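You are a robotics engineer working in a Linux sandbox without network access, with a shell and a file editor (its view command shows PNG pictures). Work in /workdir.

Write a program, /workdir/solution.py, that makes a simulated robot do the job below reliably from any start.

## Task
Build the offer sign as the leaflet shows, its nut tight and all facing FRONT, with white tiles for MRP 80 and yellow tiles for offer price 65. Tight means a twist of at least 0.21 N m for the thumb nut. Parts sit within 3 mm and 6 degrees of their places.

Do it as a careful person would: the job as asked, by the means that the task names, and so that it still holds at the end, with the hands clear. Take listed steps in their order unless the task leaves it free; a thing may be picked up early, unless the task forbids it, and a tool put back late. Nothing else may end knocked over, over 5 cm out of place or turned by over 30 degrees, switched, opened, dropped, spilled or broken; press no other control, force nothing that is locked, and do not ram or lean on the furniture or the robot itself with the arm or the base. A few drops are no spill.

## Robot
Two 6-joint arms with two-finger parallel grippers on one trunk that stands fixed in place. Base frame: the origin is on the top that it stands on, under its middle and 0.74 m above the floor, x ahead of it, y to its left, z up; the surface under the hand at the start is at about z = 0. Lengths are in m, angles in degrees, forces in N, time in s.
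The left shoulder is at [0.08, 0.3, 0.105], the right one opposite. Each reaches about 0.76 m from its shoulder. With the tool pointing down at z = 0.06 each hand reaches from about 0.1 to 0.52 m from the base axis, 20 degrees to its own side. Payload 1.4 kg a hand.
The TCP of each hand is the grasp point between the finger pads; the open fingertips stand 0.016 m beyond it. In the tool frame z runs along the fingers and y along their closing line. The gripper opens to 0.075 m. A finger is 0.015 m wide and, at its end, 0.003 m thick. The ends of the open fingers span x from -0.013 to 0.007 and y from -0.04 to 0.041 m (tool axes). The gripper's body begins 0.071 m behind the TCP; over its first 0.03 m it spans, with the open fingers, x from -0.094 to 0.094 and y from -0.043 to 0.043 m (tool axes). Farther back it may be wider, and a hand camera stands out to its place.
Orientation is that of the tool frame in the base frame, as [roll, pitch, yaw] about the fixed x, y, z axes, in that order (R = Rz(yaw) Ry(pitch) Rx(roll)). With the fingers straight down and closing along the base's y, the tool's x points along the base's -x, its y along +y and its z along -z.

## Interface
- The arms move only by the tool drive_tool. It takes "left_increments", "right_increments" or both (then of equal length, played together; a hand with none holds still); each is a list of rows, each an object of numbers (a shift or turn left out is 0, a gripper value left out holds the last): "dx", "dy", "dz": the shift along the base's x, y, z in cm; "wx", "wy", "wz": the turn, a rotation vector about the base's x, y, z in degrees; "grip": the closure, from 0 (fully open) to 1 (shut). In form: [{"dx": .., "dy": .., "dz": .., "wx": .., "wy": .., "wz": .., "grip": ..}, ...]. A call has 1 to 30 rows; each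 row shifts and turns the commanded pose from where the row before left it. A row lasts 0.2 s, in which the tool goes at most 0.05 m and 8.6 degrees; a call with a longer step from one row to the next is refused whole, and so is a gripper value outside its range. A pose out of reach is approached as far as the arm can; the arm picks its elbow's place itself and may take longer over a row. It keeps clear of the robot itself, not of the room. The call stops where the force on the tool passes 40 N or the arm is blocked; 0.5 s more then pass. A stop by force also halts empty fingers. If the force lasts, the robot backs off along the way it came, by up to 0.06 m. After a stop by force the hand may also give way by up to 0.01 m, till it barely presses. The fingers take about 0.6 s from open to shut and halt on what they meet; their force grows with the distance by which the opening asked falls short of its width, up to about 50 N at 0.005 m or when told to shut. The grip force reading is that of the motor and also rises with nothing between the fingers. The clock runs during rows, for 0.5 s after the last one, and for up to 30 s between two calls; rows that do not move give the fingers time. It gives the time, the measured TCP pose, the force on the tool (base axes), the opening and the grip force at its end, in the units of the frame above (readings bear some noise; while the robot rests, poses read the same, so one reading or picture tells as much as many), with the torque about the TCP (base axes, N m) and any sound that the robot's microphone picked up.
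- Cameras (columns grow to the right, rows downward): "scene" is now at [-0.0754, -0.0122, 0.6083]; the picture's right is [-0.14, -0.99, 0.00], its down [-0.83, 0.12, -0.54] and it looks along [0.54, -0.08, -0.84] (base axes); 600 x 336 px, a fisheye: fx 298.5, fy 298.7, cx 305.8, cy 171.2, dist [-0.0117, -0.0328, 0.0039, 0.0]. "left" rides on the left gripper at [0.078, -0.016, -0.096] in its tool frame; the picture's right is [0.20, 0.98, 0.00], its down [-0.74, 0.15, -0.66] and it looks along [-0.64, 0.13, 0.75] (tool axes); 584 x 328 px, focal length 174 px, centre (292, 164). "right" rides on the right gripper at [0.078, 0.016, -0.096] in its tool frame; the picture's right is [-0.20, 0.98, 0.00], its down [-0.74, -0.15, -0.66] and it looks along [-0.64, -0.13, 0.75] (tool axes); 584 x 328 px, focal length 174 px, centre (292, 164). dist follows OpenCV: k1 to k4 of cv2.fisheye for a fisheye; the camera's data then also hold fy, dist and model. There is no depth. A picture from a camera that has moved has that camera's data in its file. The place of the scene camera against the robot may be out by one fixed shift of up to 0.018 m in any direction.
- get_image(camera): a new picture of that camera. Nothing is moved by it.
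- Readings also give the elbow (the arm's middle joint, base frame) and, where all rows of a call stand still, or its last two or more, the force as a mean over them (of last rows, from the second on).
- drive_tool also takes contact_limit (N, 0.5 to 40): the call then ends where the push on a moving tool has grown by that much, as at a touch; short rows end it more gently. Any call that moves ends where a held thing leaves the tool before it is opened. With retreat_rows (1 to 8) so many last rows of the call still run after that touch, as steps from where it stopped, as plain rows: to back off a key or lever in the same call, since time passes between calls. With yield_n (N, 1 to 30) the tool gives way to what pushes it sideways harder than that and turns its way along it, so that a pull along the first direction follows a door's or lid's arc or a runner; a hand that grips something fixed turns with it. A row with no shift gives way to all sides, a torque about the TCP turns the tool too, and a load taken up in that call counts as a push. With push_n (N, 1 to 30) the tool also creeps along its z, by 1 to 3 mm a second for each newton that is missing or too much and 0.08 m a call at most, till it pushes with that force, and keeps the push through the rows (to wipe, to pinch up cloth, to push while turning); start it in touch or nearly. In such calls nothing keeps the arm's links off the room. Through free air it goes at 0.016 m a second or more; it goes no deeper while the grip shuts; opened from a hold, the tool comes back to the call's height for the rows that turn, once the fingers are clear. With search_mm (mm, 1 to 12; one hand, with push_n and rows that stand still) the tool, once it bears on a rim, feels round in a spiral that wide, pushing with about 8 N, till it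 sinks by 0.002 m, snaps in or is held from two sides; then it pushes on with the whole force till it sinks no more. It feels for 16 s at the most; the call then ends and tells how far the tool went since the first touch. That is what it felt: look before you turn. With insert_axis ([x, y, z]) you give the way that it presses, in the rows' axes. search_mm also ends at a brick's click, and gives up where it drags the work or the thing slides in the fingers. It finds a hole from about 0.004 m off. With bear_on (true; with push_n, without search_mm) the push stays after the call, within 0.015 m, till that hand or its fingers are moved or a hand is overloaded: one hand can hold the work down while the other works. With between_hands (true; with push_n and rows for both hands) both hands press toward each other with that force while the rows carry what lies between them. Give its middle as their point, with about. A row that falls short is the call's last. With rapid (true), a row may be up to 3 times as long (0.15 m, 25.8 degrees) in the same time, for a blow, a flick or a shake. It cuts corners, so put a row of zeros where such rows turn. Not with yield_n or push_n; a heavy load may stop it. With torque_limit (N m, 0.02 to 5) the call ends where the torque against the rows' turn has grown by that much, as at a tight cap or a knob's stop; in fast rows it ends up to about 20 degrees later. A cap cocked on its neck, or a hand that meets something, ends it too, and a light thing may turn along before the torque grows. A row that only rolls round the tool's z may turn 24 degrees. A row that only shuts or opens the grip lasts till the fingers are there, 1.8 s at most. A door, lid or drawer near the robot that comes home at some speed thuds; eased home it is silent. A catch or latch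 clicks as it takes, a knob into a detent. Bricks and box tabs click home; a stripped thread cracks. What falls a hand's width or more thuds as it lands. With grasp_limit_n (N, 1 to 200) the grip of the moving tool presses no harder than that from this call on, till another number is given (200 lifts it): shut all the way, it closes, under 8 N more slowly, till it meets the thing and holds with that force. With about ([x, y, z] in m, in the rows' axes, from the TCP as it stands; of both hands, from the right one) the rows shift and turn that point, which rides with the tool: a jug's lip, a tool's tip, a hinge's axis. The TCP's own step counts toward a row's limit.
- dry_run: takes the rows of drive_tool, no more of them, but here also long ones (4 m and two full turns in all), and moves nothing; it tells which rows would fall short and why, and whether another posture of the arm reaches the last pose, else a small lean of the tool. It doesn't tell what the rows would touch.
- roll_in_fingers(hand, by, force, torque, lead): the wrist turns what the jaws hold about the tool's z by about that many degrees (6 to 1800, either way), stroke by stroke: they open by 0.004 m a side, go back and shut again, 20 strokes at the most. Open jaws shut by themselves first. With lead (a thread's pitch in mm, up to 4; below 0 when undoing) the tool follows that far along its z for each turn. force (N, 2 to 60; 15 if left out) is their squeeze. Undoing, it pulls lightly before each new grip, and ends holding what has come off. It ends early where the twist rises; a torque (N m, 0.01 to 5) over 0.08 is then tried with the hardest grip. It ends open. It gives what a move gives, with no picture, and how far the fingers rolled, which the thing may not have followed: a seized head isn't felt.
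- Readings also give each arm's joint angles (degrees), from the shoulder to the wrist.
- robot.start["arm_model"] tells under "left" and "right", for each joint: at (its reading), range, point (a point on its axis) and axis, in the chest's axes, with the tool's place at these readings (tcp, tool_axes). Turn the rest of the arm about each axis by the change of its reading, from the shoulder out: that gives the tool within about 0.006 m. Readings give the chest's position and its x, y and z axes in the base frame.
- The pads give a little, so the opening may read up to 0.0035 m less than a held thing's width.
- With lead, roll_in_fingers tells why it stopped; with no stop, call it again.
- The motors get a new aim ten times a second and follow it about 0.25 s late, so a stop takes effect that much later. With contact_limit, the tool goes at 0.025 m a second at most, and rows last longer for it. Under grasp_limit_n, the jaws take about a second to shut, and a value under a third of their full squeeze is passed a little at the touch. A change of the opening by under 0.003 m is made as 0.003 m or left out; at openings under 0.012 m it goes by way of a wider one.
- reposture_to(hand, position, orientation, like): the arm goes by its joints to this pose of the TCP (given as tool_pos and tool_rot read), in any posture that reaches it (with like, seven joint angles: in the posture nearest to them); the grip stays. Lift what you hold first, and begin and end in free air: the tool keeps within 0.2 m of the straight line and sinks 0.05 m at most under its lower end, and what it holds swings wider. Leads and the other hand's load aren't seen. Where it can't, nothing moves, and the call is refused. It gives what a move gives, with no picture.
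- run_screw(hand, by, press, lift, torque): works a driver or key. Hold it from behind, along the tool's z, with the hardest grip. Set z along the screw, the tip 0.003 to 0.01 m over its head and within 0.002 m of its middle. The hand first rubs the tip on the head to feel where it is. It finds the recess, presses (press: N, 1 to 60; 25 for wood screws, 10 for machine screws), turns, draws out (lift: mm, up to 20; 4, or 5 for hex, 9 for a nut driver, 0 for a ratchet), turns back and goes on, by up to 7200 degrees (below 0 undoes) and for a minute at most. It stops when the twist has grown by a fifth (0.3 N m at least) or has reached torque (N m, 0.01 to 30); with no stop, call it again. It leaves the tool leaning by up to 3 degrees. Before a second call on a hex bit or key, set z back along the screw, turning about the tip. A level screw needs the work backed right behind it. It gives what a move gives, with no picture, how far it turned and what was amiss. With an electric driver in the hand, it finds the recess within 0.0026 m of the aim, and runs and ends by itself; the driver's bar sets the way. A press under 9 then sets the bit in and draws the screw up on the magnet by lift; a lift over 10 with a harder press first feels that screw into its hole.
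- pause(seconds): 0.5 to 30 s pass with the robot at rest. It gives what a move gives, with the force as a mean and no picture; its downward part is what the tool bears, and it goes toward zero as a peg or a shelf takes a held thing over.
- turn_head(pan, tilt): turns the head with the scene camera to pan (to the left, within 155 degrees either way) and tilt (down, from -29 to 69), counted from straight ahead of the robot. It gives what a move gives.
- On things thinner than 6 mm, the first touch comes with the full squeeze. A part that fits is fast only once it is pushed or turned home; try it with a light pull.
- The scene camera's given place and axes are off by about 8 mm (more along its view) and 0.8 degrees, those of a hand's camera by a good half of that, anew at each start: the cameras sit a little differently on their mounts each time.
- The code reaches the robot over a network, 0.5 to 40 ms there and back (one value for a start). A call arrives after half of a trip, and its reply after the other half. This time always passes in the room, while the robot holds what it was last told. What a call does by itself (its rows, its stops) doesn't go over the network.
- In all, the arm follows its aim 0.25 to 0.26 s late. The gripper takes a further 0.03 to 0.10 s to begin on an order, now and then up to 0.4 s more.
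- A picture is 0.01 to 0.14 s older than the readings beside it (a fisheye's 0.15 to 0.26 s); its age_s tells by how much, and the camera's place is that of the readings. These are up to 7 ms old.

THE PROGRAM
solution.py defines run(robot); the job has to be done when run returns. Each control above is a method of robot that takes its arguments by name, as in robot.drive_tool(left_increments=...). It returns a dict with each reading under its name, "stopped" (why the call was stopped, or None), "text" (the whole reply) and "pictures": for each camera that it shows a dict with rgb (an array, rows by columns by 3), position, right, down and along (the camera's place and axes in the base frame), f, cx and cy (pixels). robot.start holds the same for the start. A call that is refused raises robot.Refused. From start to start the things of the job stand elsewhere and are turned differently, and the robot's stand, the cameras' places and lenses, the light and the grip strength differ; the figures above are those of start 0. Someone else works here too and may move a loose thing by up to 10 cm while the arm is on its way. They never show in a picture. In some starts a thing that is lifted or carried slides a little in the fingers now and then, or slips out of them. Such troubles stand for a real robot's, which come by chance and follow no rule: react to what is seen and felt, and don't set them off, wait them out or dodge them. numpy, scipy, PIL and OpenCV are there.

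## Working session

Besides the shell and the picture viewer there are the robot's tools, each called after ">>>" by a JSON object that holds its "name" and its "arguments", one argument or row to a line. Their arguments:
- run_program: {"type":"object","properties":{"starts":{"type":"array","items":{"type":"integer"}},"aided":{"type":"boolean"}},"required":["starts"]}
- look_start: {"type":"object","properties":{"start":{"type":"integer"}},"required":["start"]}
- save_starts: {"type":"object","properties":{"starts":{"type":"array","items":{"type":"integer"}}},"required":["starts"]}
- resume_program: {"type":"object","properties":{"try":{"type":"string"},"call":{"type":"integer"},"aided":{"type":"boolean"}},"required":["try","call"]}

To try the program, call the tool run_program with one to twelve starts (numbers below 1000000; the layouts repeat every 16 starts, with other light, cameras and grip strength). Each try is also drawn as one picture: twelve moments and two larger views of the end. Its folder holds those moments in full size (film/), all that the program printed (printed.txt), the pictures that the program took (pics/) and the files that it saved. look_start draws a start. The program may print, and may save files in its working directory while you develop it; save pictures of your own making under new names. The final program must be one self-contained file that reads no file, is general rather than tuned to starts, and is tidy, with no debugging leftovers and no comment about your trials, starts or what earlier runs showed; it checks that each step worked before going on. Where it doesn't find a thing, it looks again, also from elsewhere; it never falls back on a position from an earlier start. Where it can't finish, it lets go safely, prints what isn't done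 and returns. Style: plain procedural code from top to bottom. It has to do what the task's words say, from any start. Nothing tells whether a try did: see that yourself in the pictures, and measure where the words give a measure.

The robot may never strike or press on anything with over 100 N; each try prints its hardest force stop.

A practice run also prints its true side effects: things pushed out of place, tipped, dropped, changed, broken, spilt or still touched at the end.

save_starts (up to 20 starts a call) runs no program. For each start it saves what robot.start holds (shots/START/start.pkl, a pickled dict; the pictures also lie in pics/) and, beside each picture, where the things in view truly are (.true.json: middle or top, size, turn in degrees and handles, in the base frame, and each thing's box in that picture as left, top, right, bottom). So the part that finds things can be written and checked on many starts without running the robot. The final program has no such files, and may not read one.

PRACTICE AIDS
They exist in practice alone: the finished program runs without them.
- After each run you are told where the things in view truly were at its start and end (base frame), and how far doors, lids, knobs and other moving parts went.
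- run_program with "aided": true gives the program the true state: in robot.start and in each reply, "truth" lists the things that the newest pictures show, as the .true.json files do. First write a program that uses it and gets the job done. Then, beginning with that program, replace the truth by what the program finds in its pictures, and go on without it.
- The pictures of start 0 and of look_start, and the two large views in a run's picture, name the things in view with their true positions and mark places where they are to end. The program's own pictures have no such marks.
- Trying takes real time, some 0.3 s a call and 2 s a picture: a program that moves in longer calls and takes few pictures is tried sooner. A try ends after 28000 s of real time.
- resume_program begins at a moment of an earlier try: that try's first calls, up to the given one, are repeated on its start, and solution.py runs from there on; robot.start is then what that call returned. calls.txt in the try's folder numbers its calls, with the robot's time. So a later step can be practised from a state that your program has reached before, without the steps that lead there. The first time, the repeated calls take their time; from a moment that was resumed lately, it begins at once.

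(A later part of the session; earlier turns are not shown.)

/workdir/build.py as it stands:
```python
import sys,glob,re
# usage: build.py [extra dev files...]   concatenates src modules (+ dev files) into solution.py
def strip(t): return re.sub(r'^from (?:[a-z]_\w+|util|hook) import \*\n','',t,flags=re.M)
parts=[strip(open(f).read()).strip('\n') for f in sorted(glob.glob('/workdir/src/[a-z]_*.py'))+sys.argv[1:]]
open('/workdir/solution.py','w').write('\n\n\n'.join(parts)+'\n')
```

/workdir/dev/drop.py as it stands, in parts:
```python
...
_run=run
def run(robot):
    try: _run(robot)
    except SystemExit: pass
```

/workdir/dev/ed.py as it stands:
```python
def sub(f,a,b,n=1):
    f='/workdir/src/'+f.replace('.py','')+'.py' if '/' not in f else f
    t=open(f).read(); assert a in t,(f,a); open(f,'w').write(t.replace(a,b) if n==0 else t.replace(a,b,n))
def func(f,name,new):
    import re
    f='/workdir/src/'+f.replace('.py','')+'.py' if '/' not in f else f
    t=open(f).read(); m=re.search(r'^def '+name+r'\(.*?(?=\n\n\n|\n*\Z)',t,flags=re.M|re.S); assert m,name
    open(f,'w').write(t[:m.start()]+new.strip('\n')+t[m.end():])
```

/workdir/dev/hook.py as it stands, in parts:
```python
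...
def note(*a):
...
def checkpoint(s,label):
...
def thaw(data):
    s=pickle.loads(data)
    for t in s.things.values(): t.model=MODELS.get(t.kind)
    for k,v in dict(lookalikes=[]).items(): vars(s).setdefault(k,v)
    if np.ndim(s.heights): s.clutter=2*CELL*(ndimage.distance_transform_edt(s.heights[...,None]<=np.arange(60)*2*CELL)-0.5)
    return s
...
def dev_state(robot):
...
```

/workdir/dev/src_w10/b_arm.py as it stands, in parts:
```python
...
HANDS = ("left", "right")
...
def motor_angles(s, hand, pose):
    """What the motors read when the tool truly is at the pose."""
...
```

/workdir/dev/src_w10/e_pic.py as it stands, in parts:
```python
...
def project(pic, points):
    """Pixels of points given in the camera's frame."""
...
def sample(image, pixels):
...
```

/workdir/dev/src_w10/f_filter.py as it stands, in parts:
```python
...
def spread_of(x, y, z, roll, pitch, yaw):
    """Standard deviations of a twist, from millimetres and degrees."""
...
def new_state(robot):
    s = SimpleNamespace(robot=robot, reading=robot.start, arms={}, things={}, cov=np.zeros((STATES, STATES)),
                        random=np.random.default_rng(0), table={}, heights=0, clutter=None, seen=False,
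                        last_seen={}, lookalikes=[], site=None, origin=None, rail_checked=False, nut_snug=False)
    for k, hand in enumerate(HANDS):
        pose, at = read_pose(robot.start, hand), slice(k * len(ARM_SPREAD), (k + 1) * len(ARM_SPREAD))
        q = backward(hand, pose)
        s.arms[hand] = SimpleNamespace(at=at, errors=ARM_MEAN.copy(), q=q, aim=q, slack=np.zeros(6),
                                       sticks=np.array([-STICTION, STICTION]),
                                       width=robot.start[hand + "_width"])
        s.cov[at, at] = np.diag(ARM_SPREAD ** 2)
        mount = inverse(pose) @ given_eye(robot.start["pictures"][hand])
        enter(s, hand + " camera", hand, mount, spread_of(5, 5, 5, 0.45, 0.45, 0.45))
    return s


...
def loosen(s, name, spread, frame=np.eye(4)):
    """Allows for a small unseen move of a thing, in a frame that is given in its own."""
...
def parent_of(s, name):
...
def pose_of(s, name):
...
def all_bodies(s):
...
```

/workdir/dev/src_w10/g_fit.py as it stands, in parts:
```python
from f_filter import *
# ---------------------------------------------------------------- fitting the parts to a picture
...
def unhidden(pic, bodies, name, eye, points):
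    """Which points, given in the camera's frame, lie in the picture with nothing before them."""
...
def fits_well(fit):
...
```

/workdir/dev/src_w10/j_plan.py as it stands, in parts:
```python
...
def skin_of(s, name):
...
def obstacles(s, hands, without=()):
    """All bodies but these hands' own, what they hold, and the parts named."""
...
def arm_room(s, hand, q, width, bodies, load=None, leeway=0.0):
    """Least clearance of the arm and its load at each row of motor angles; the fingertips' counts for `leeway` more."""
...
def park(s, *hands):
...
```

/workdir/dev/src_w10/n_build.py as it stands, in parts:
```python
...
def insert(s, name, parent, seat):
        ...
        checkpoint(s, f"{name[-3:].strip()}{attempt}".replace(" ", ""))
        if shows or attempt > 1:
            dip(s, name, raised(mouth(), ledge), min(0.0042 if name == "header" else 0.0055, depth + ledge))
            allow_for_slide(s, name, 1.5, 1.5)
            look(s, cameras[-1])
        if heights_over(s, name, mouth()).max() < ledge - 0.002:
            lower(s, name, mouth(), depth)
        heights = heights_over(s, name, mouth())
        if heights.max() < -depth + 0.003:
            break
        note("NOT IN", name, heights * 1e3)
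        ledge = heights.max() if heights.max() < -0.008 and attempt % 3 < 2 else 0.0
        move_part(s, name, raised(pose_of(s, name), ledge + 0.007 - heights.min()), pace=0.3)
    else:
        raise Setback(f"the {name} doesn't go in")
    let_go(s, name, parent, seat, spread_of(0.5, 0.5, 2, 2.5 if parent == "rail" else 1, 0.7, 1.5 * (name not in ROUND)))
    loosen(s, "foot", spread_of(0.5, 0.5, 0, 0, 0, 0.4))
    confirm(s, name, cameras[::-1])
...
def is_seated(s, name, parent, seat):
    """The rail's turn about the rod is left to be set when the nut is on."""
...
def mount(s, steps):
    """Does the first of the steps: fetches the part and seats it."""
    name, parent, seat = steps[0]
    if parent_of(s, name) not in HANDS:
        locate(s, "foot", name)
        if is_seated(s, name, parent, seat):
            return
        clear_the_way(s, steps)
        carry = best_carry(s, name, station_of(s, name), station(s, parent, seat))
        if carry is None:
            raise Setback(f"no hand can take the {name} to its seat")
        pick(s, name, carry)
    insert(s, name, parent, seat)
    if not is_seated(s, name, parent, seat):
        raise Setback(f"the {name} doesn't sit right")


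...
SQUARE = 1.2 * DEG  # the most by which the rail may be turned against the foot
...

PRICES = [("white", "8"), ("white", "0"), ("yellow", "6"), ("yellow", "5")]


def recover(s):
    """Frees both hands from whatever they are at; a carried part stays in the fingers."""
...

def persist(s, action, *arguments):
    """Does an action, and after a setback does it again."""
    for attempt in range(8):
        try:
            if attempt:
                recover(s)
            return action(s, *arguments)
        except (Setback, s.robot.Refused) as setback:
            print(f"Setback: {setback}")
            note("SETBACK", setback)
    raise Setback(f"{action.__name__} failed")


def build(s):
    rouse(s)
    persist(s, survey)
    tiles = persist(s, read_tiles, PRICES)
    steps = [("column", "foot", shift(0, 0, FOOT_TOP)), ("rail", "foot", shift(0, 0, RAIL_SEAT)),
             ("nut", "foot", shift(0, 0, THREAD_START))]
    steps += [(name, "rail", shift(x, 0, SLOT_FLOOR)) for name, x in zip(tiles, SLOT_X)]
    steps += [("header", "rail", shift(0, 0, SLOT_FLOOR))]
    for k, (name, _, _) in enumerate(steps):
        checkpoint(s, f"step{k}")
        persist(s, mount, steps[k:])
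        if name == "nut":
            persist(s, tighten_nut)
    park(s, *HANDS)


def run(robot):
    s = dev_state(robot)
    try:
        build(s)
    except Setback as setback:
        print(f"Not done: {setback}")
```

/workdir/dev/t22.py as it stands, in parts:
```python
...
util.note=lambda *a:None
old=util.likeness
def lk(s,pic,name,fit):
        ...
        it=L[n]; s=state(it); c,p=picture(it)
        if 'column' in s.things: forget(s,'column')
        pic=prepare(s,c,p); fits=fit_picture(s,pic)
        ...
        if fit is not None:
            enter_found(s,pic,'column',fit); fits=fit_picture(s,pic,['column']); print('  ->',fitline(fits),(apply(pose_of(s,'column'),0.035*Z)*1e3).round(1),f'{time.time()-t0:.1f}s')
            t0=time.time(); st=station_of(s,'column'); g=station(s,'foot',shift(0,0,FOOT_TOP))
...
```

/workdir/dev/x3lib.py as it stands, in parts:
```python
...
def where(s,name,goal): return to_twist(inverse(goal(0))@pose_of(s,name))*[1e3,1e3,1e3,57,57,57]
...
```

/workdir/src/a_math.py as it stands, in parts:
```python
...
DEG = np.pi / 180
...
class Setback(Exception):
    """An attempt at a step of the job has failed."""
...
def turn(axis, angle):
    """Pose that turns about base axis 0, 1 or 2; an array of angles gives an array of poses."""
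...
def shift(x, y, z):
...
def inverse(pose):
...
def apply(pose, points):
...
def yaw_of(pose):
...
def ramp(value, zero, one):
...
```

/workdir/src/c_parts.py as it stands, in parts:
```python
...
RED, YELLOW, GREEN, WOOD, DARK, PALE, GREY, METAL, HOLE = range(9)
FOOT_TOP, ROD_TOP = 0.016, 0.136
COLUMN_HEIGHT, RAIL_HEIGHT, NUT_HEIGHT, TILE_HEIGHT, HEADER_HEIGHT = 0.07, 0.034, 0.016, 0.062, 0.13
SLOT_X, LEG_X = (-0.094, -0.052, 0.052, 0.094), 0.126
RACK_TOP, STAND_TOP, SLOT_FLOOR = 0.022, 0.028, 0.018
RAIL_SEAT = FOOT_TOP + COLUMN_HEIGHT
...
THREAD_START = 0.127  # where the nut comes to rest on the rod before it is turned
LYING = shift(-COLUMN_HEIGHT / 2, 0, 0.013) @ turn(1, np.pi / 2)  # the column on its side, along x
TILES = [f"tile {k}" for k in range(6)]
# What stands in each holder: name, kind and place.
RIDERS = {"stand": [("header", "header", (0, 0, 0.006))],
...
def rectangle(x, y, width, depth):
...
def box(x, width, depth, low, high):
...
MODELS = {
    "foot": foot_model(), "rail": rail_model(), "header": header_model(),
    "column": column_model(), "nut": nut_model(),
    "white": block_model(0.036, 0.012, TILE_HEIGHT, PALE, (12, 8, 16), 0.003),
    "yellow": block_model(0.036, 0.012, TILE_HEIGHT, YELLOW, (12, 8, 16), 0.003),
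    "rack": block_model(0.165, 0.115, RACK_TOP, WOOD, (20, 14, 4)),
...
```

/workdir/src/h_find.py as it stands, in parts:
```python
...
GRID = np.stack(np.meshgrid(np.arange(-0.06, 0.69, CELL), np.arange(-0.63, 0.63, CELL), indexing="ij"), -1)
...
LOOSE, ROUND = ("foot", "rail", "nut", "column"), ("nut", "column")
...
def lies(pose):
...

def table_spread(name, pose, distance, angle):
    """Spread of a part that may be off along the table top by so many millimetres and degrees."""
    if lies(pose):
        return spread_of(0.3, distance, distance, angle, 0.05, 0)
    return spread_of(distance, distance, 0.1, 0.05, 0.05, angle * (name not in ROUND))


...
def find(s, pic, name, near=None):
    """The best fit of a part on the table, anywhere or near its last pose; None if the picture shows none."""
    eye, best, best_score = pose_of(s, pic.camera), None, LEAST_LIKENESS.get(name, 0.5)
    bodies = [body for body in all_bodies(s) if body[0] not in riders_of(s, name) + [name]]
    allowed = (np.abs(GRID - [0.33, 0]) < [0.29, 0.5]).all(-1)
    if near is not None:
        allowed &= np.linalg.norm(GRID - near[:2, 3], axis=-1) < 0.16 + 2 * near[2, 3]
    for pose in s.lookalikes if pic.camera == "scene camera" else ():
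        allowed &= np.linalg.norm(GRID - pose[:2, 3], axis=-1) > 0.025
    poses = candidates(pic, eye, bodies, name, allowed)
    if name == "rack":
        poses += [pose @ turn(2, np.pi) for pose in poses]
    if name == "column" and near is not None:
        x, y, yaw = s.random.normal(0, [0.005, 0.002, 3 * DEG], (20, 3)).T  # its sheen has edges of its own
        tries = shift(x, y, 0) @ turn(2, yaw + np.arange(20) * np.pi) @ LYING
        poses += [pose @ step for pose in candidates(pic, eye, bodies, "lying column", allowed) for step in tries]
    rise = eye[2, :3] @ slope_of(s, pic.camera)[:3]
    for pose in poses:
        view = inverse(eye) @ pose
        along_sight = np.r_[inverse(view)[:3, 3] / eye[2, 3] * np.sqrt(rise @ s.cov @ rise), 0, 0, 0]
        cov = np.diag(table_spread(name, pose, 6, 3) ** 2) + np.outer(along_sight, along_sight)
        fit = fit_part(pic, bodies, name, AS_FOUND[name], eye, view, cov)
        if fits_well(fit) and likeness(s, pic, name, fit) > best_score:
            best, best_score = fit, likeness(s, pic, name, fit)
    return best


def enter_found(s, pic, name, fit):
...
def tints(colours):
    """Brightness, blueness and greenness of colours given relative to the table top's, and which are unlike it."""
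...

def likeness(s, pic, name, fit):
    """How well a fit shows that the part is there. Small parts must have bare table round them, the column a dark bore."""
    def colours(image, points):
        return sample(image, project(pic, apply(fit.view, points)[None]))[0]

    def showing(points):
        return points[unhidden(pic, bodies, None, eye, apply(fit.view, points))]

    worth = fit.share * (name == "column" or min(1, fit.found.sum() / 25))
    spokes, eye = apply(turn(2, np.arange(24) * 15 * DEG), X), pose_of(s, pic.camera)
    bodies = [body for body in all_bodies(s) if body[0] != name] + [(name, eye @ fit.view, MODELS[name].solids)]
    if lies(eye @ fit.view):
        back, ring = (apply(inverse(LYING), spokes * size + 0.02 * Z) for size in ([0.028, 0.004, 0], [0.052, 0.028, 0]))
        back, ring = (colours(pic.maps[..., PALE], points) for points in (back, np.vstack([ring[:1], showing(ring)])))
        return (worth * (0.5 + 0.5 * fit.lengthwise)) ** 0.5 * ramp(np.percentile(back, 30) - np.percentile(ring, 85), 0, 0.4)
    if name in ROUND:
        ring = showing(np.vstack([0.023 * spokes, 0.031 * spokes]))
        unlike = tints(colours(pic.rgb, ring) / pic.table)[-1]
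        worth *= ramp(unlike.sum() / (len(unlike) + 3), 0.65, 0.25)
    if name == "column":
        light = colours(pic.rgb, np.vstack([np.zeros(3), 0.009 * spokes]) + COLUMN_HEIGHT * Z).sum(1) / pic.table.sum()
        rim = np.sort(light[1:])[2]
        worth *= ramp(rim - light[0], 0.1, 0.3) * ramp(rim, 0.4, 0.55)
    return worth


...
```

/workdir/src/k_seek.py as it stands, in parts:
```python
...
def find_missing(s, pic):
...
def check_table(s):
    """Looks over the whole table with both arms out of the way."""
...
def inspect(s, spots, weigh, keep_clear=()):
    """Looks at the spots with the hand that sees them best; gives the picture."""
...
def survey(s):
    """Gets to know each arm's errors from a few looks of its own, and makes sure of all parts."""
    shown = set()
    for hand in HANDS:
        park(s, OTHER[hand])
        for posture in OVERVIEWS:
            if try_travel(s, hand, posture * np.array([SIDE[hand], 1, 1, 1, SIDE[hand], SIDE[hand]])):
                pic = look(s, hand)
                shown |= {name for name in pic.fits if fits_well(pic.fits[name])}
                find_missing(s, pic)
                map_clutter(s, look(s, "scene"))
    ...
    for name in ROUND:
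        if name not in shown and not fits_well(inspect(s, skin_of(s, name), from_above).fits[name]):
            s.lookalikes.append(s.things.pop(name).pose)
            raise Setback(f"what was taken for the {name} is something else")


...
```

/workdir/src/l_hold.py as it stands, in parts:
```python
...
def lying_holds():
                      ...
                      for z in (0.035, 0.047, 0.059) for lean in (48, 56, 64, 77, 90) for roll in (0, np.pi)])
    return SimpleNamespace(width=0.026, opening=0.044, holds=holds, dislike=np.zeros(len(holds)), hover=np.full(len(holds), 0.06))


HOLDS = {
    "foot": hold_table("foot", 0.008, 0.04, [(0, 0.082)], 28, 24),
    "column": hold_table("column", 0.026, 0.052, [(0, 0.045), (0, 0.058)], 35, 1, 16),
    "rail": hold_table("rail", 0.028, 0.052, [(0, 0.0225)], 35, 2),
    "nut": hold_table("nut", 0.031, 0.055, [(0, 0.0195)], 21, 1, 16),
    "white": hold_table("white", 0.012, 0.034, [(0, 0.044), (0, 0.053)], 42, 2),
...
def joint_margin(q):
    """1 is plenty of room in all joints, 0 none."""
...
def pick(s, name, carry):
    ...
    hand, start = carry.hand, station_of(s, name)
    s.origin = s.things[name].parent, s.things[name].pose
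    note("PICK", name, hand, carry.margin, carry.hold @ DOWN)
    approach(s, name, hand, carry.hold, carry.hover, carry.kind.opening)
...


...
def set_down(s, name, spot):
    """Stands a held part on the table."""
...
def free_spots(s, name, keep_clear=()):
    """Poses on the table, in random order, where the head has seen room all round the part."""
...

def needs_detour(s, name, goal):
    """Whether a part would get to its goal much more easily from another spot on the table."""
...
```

View /workdir/v/a.png

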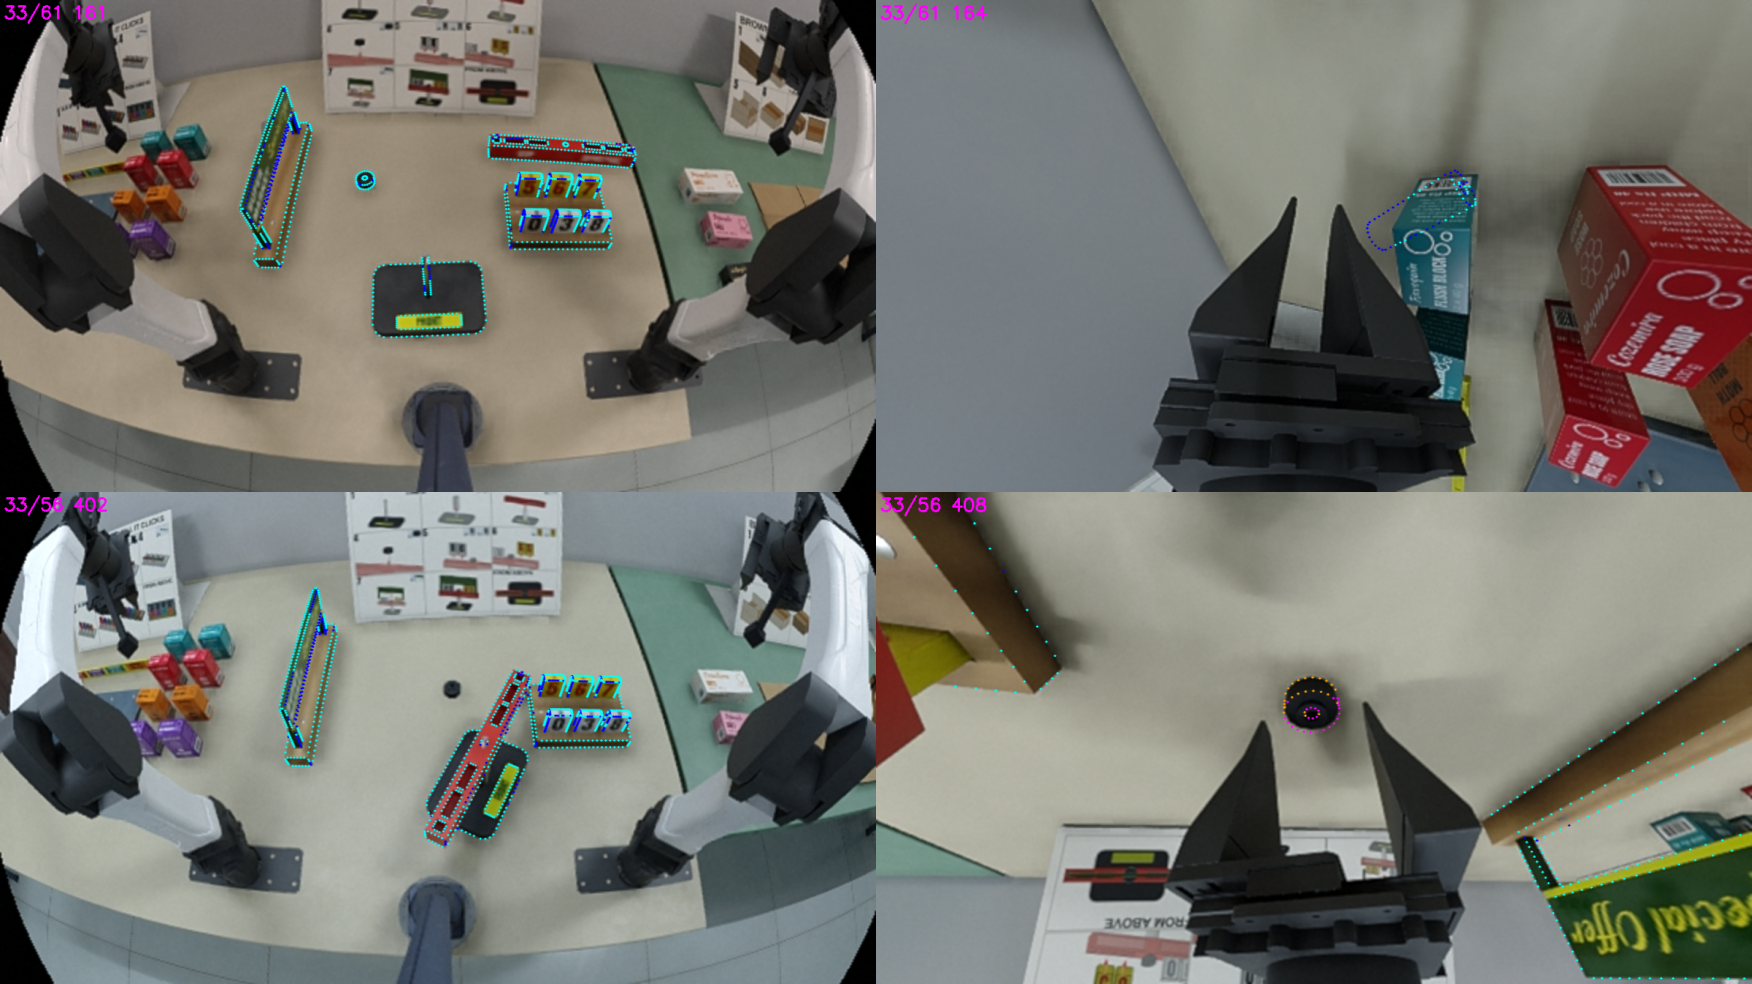

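```bash
cd /workdir/dev; cat > e5.py <<'E'
from ed import *
func('h_find','likeness','''def likeness(s, pic, name, fit):
    """How well a fit shows that the part is there. Small parts must have bare table round them, the column a dark bore."""
    def colours(image, points):
        return sample(image, project(pic, apply(fit.view, points)[None]))[0]

    def shows(points):
        return unhidden(pic, bodies, None, eye, apply(fit.view, points))

    worth = fit.share * (name == "column" or min(1, fit.found.sum() / 25))
    spokes, eye = apply(turn(2, np.arange(24) * 15 * DEG), X), pose_of(s, pic.camera)
    bodies = [body for body in all_bodies(s) if body[0] != name] + [(name, eye @ fit.view, MODELS[name].solids)]
    if lies(eye @ fit.view):
        back, ring = (apply(inverse(LYING), spokes * size + 0.02 * Z) for size in ([0.028, 0.004, 0], [0.052, 0.028, 0]))
        inside, outside = colours(pic.maps[..., PALE], back), colours(pic.maps[..., PALE], ring) * shows(ring)
        return worth * (0.5 + 0.5 * fit.lengthwise) * ramp(np.percentile(inside, 30) - np.percentile(outside, 85), 0, 0.4)
    if name in ROUND:
        ring = np.vstack([0.023 * spokes, 0.031 * spokes])
        unlike = tints(colours(pic.rgb, ring) / pic.table)[-1][shows(ring)]
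        worth *= ramp(unlike.sum() / (len(unlike) + 3), 0.65, 0.25)
    if name == "column":
        light = colours(pic.rgb, np.vstack([np.zeros(3), 0.009 * spokes]) + COLUMN_HEIGHT * Z).sum(1) / pic.table.sum()
        rim = np.sort(light[1:])[2]
        worth *= ramp(rim - light[0], 0.1, 0.3) * ramp(rim, 0.4, 0.55)
    return worth
''')
sub('h_find','''    for pose in s.lookalikes if pic.camera == "scene camera" else ():
        allowed &= np.linalg.norm(GRID - pose[:2, 3], axis=-1) > 0.025''','''    for middle in s.lookalikes if pic.camera == "scene camera" else ():
        allowed &= np.linalg.norm(GRID - middle[:2], axis=-1) > 0.025''')
func('k_seek','locate','''def make_sure(s, name):
    """Finds a small part anew from close by; what was taken for it from afar may be something else."""
    points = skin_of(s, name)
    pic, pose = inspect(s, points, from_above), s.things.pop(name).pose
    fit = find(s, pic, name, pose)
    if fit is None:
        s.lookalikes.append(points.mean(0))
    else:
        enter_found(s, pic, name, fit)


def locate(s, *names):
    """Makes sure that the parts' places are known; what the head doesn't see, the hands search for."""
    check_table(s)
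    patches = [np.array([x, y, 0]) for x in (0.13, 0.3, 0.47) for y in (0, -0.18, 0.18, -0.38, 0.38)]
    unknown = [("unknown", np.eye(4), [box(0.3, 1, 1.4, 0, 0.11)])]
    for name in names:
        near = s.last_seen.get(name, shift(0.2, 0, 0))[:3, 3]
        for patch in sorted(patches, key=lambda patch: np.linalg.norm(patch - near)):
            if name not in s.things:
                find_missing(s, inspect(s, patch + np.c_[rectangle(0, 0, 0.14, 0.14), np.zeros(4)], from_above, unknown))
            if name in s.things and lies(pose_of(s, name)):
                make_sure(s, name)
            if name in s.things:
                break
        else:
            raise Setback(f"the {name} is nowhere to be seen")
''')
sub('k_seek','''            s.lookalikes.append(s.things.pop(name).pose)''','''            s.lookalikes.append(s.things.pop(name).pose[:3, 3])''')
sub('l_hold','''    return SimpleNamespace(width=0.026, opening=0.044, holds=holds, dislike=np.zeros(len(holds)), hover=np.full(len(holds), 0.06))''',
'''    return SimpleNamespace(width=0.026, opening=0.044, holds=holds, dislike=20 * (0.059 - holds[:, 0, 2, 3]),
                           hover=np.full(len(holds), 0.06))''')
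sub('n_build','''        if heights.max() < -depth + 0.003:
            break''','''        if heights.max() < -depth + (0.015 if name == "column" else 0.003):
            break''')
E
python e5.py; python t22.py 33/61:161,168+33/58:123,126+33/59:124,127+33/56:164+33/60:314+33/63:190+33/55:339 | uniq | grep -v "like 0.[0-3]" | grep -v "  lying\|self\|rod"
```

```text
33/61 161 scene [(array([521., 344.,  12.]), 107.0)] last [509. 332. 137.]
33/61 168 scene [] last [549. 527.  13.]Traceback (most recent call last):
  File "/workdir/dev/t22.py", line 19, in <module>
    t0=time.time(); fit=find(s,pic,'column',s.last_seen['column']);
                        ~~~~^^^^^^^^^^^^^^^^^^^^^^^^^^^^^^^^^^^^^^
  File "/workdir/src/h_find.py", line 98, in find
    allowed &= np.linalg.norm(GRID - middle[:2], axis=-1) > 0.025
                              ~~~~~^~~~~~~~~~~~
ValueError: operands could not be broadcast together with shapes (250,420,2) (2,4) 
```

```bash
cd /workdir/dev; sed -i "s/if 'column' in s.things: forget(s,'column')/s.lookalikes=[]\n        if 'column' in s.things: forget(s,'column')/" t22.py; sed -i "s/print('  ->',fitline(fits),/print('  ->',round(old(s,pic,'column',fit),2),fitline(fits),/" t22.py; python t22.py 33/61:161+33/58:123,126+33/59:124,127+33/56:164+33/60:314+33/63:190+33/55:339+32/50:182+27/10:56 | grep -v "  lying\|upright\|self\|rod"
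```

```text
33/61 161 scene [(array([521., 344.,  12.]), 107.0)] last [509. 332. 137.]
33/58 123 scene [(array([ 156., -183.,   12.]), -139.0)] last [ 202. -197.   87.]
  -> 0.71 colu:0.76 [ 158.3 -186.6   13. ] 2.1s
33/58 126 right [(array([ 156., -183.,   12.]), -139.0)] last [ 138. -158.   13.]
  -> 1.0 colu:0.98 [ 160.1 -185.7   12.9] 1.7s
33/59 124 scene [(array([157., -99.,  12.]), -135.0)] last [239. -99. 129.]
  -> 0.8 colu:0.87 [160.1 -99.2  13. ] 2.3s
33/59 127 left [(array([157., -99.,  12.]), -135.0)] last [136. -75.  13.]
  -> 0.74 colu:0.72 [159.3 -99.3  13. ] 1.9s
33/56 164 scene [(array([243.,  48.,  12.]), -167.0)] last [238.  67.  66.]
  -> 0.97 colu:0.93 [239.2  54.   13. ] 1.5s
33/60 314 scene [(array([232., -90.,  12.]), -17.0)] last [227. -11.  99.]
  -> 0.91 colu:0.96 [231.2 -87.9  13. ] 2.1s
33/63 190 scene [(array([192., -45.,  12.]), -32.0)] last [283. -75.  98.]
  -> 0.67 colu:0.78 [199.7 -42.2  13. ] 2.1s
33/55 339 scene [(array([383.,   3.,  12.]), -168.0)] last [374. -29.  93.]
  -> 0.95 colu:0.83 [372.1   5.1  13. ] 1.8s
32/50 182 scene [(array([188.,   1.,  12.]), 85.0)] last [241.   2. 133.]
  -> 0.95 colu:0.89 [198.   1.  13.] 2.0s
27/10 56 scene [(array([ 146., -284.,   12.]), 85.0)] last [ 271. -347.  169.]
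  -> 0.75 colu:0.73 [ 146.2 -280.5   13. ] 1.8s
```

```bash
cd /workdir/dev; cat > e6.py <<'E'
from ed import *
func('h_find','table_spread','''def table_spread(name, pose, distance, angle):
    """Spread of a part that may be off along the table top by so many millimetres and degrees."""
    up = np.abs(pose[2, :3]) > 0.7
    return spread_of(*np.where(up, 0.1, distance), *np.where(up, angle * (lies(pose) or name not in ROUND), 0.05))
''')
sub('l_hold','''    s.origin = s.things[name].parent, s.things[name].pose
''','')
sub('f_filter','site=None, origin=None, rail_checked=False, nut_snug=False)','site=None, rail_checked=False, nut_snug=False, jobs=list(JOBS))')
sub('c_parts','''# What stands in each holder''','''PRICES = [("white", "8"), ("white", "0"), ("yellow", "6"), ("yellow", "5")]
JOBS = ["column", "rail", "nut"] + [f"{colour} {digit}" for colour, digit in PRICES] + ["header"]
# What stands in each holder''')
sub('n_build','''PRICES = [("white", "8"), ("white", "0"), ("yellow", "6"), ("yellow", "5")]

''','')
sub('l_hold','''def needs_detour(''','''def put_down(s, name):
    """Stands a held part on the nearest free spot that the hand reaches with the hold it has."""
    check_table(s)
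    thing, spots = s.things[name], free_spots(s, name)
    q = motor_angles(s, thing.parent, spots @ inverse(thing.pose))
    room = arm_room(s, thing.parent, q, HOLDS[thing.kind].opening, obstacles(s, [thing.parent]), leeway=0.008)
    margins = np.minimum(joint_margin(q), room / 0.015)
    if margins.max() < 0.3:
        raise Setback(f"there is no spot to put the {name} down")
    set_down(s, name, spots[np.argmax(margins - np.linalg.norm((spots - pose_of(s, name))[:, :2, 3], axis=1))])


def needs_detour(''')
sub('n_build','''    """Does the first of the steps: fetches the part and seats it."""
    name, parent, seat = steps[0]
    if parent_of(s, name) not in HANDS:
''','''    """Does the first of the steps: fetches the part and seats it. After a setback a loose part is taken anew."""
    name, parent, seat = steps[0]
    for held in (held_by(s, hand) for hand in HANDS):
        if held in LOOSE:
            put_down(s, held)
    if parent_of(s, name) not in HANDS:
''')
func('n_build','persist','''def persist(s, action, *arguments):
    """Does an action, and after a setback of any kind does it again."""
    for attempt in range(8):
        try:
            if attempt:
                recover(s)
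            return action(s, *arguments)
        except Exception as setback:
            print(f"Setback: {setback}")
            note("SETBACK", setback, "" if isinstance(setback, Setback) else __import__("traceback").format_exc())
    raise Setback("the setbacks don't end")


def check_sign(s, steps):
    """Looks at the finished sign, and seats anew whatever has shifted in the rail."""
    for name, _, _ in steps[3:]:
        loosen(s, name, spread_of(0.3, 0.3, 1, 1, 0.3, 0.3))
    loosen(s, "rail", spread_of(0, 0, 0, 0, 0, 1))
    loosen(s, "foot", spread_of(1, 1, 0, 0, 0, 1))
    across = pose_of(s, "rail")[:3, 1]
    pic = inspect(s, np.vstack([skin_of(s, name)[::15] for name, _, _ in steps]), lambda sight: np.abs(sight @ across))
    note("final", *[inverse(seat) @ s.things[name].pose for name, _, seat in steps[1:]])
    if not fits_well(pic.fits["rail"]) or not fits_well(pic.fits["header"]):
        raise Setback("the sign can't be made out")
    if abs(yaw_of(s.things["rail"].pose)) > 4 * SQUARE:
        raise Setback("the rail has turned")
    for step in steps[3:]:
        if not is_seated(s, *step):
            mount(s, [step])


def clear_hands(s):
    recover(s)
    for hand in HANDS:
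        if held_by(s, hand):
            put_down(s, held_by(s, hand))
    park(s, *HANDS)
''')
func('n_build','build','''def build(s):
    persist(s, rouse)
    persist(s, survey)
    tiles = persist(s, read_tiles, PRICES)
    steps = [("column", "foot", shift(0, 0, FOOT_TOP)), ("rail", "foot", shift(0, 0, RAIL_SEAT)),
             ("nut", "foot", shift(0, 0, THREAD_START))]
    steps += [(name, "rail", shift(x, 0, SLOT_FLOOR)) for name, x in zip(tiles, SLOT_X)]
    steps += [("header", "rail", shift(0, 0, SLOT_FLOOR))]
    for k, job in enumerate(JOBS):
        checkpoint(s, f"step{k}")
        persist(s, mount, steps[k:])
        if job == "nut":
            persist(s, tighten_nut)
        s.jobs.remove(job)
    persist(s, check_sign, steps)
''')
func('n_build','run','''def run(robot):
    s = dev_state(robot)
    try:
        build(s)
        print("The sign is built.")
    except Setback:
        print("Not done:", ", ".join(s.jobs) or "the last check of the sign")
    with suppress(Setback):
        persist(s, clear_hands)
''')
E
python e6.py; sed -i "s/dict(lookalikes=\[\])/dict(lookalikes=[],jobs=list(JOBS))/" hook.py; grep -n "class Setback" -A2 ../src/*.py;  cd ..; python build.py dev/hook.py; python -c "import solution"
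```

```text
../src/a_math.py:21:class Setback(Exception):
../src/a_math.py-22-    """An attempt at a step of the job has failed."""
../src/a_math.py-23-
```

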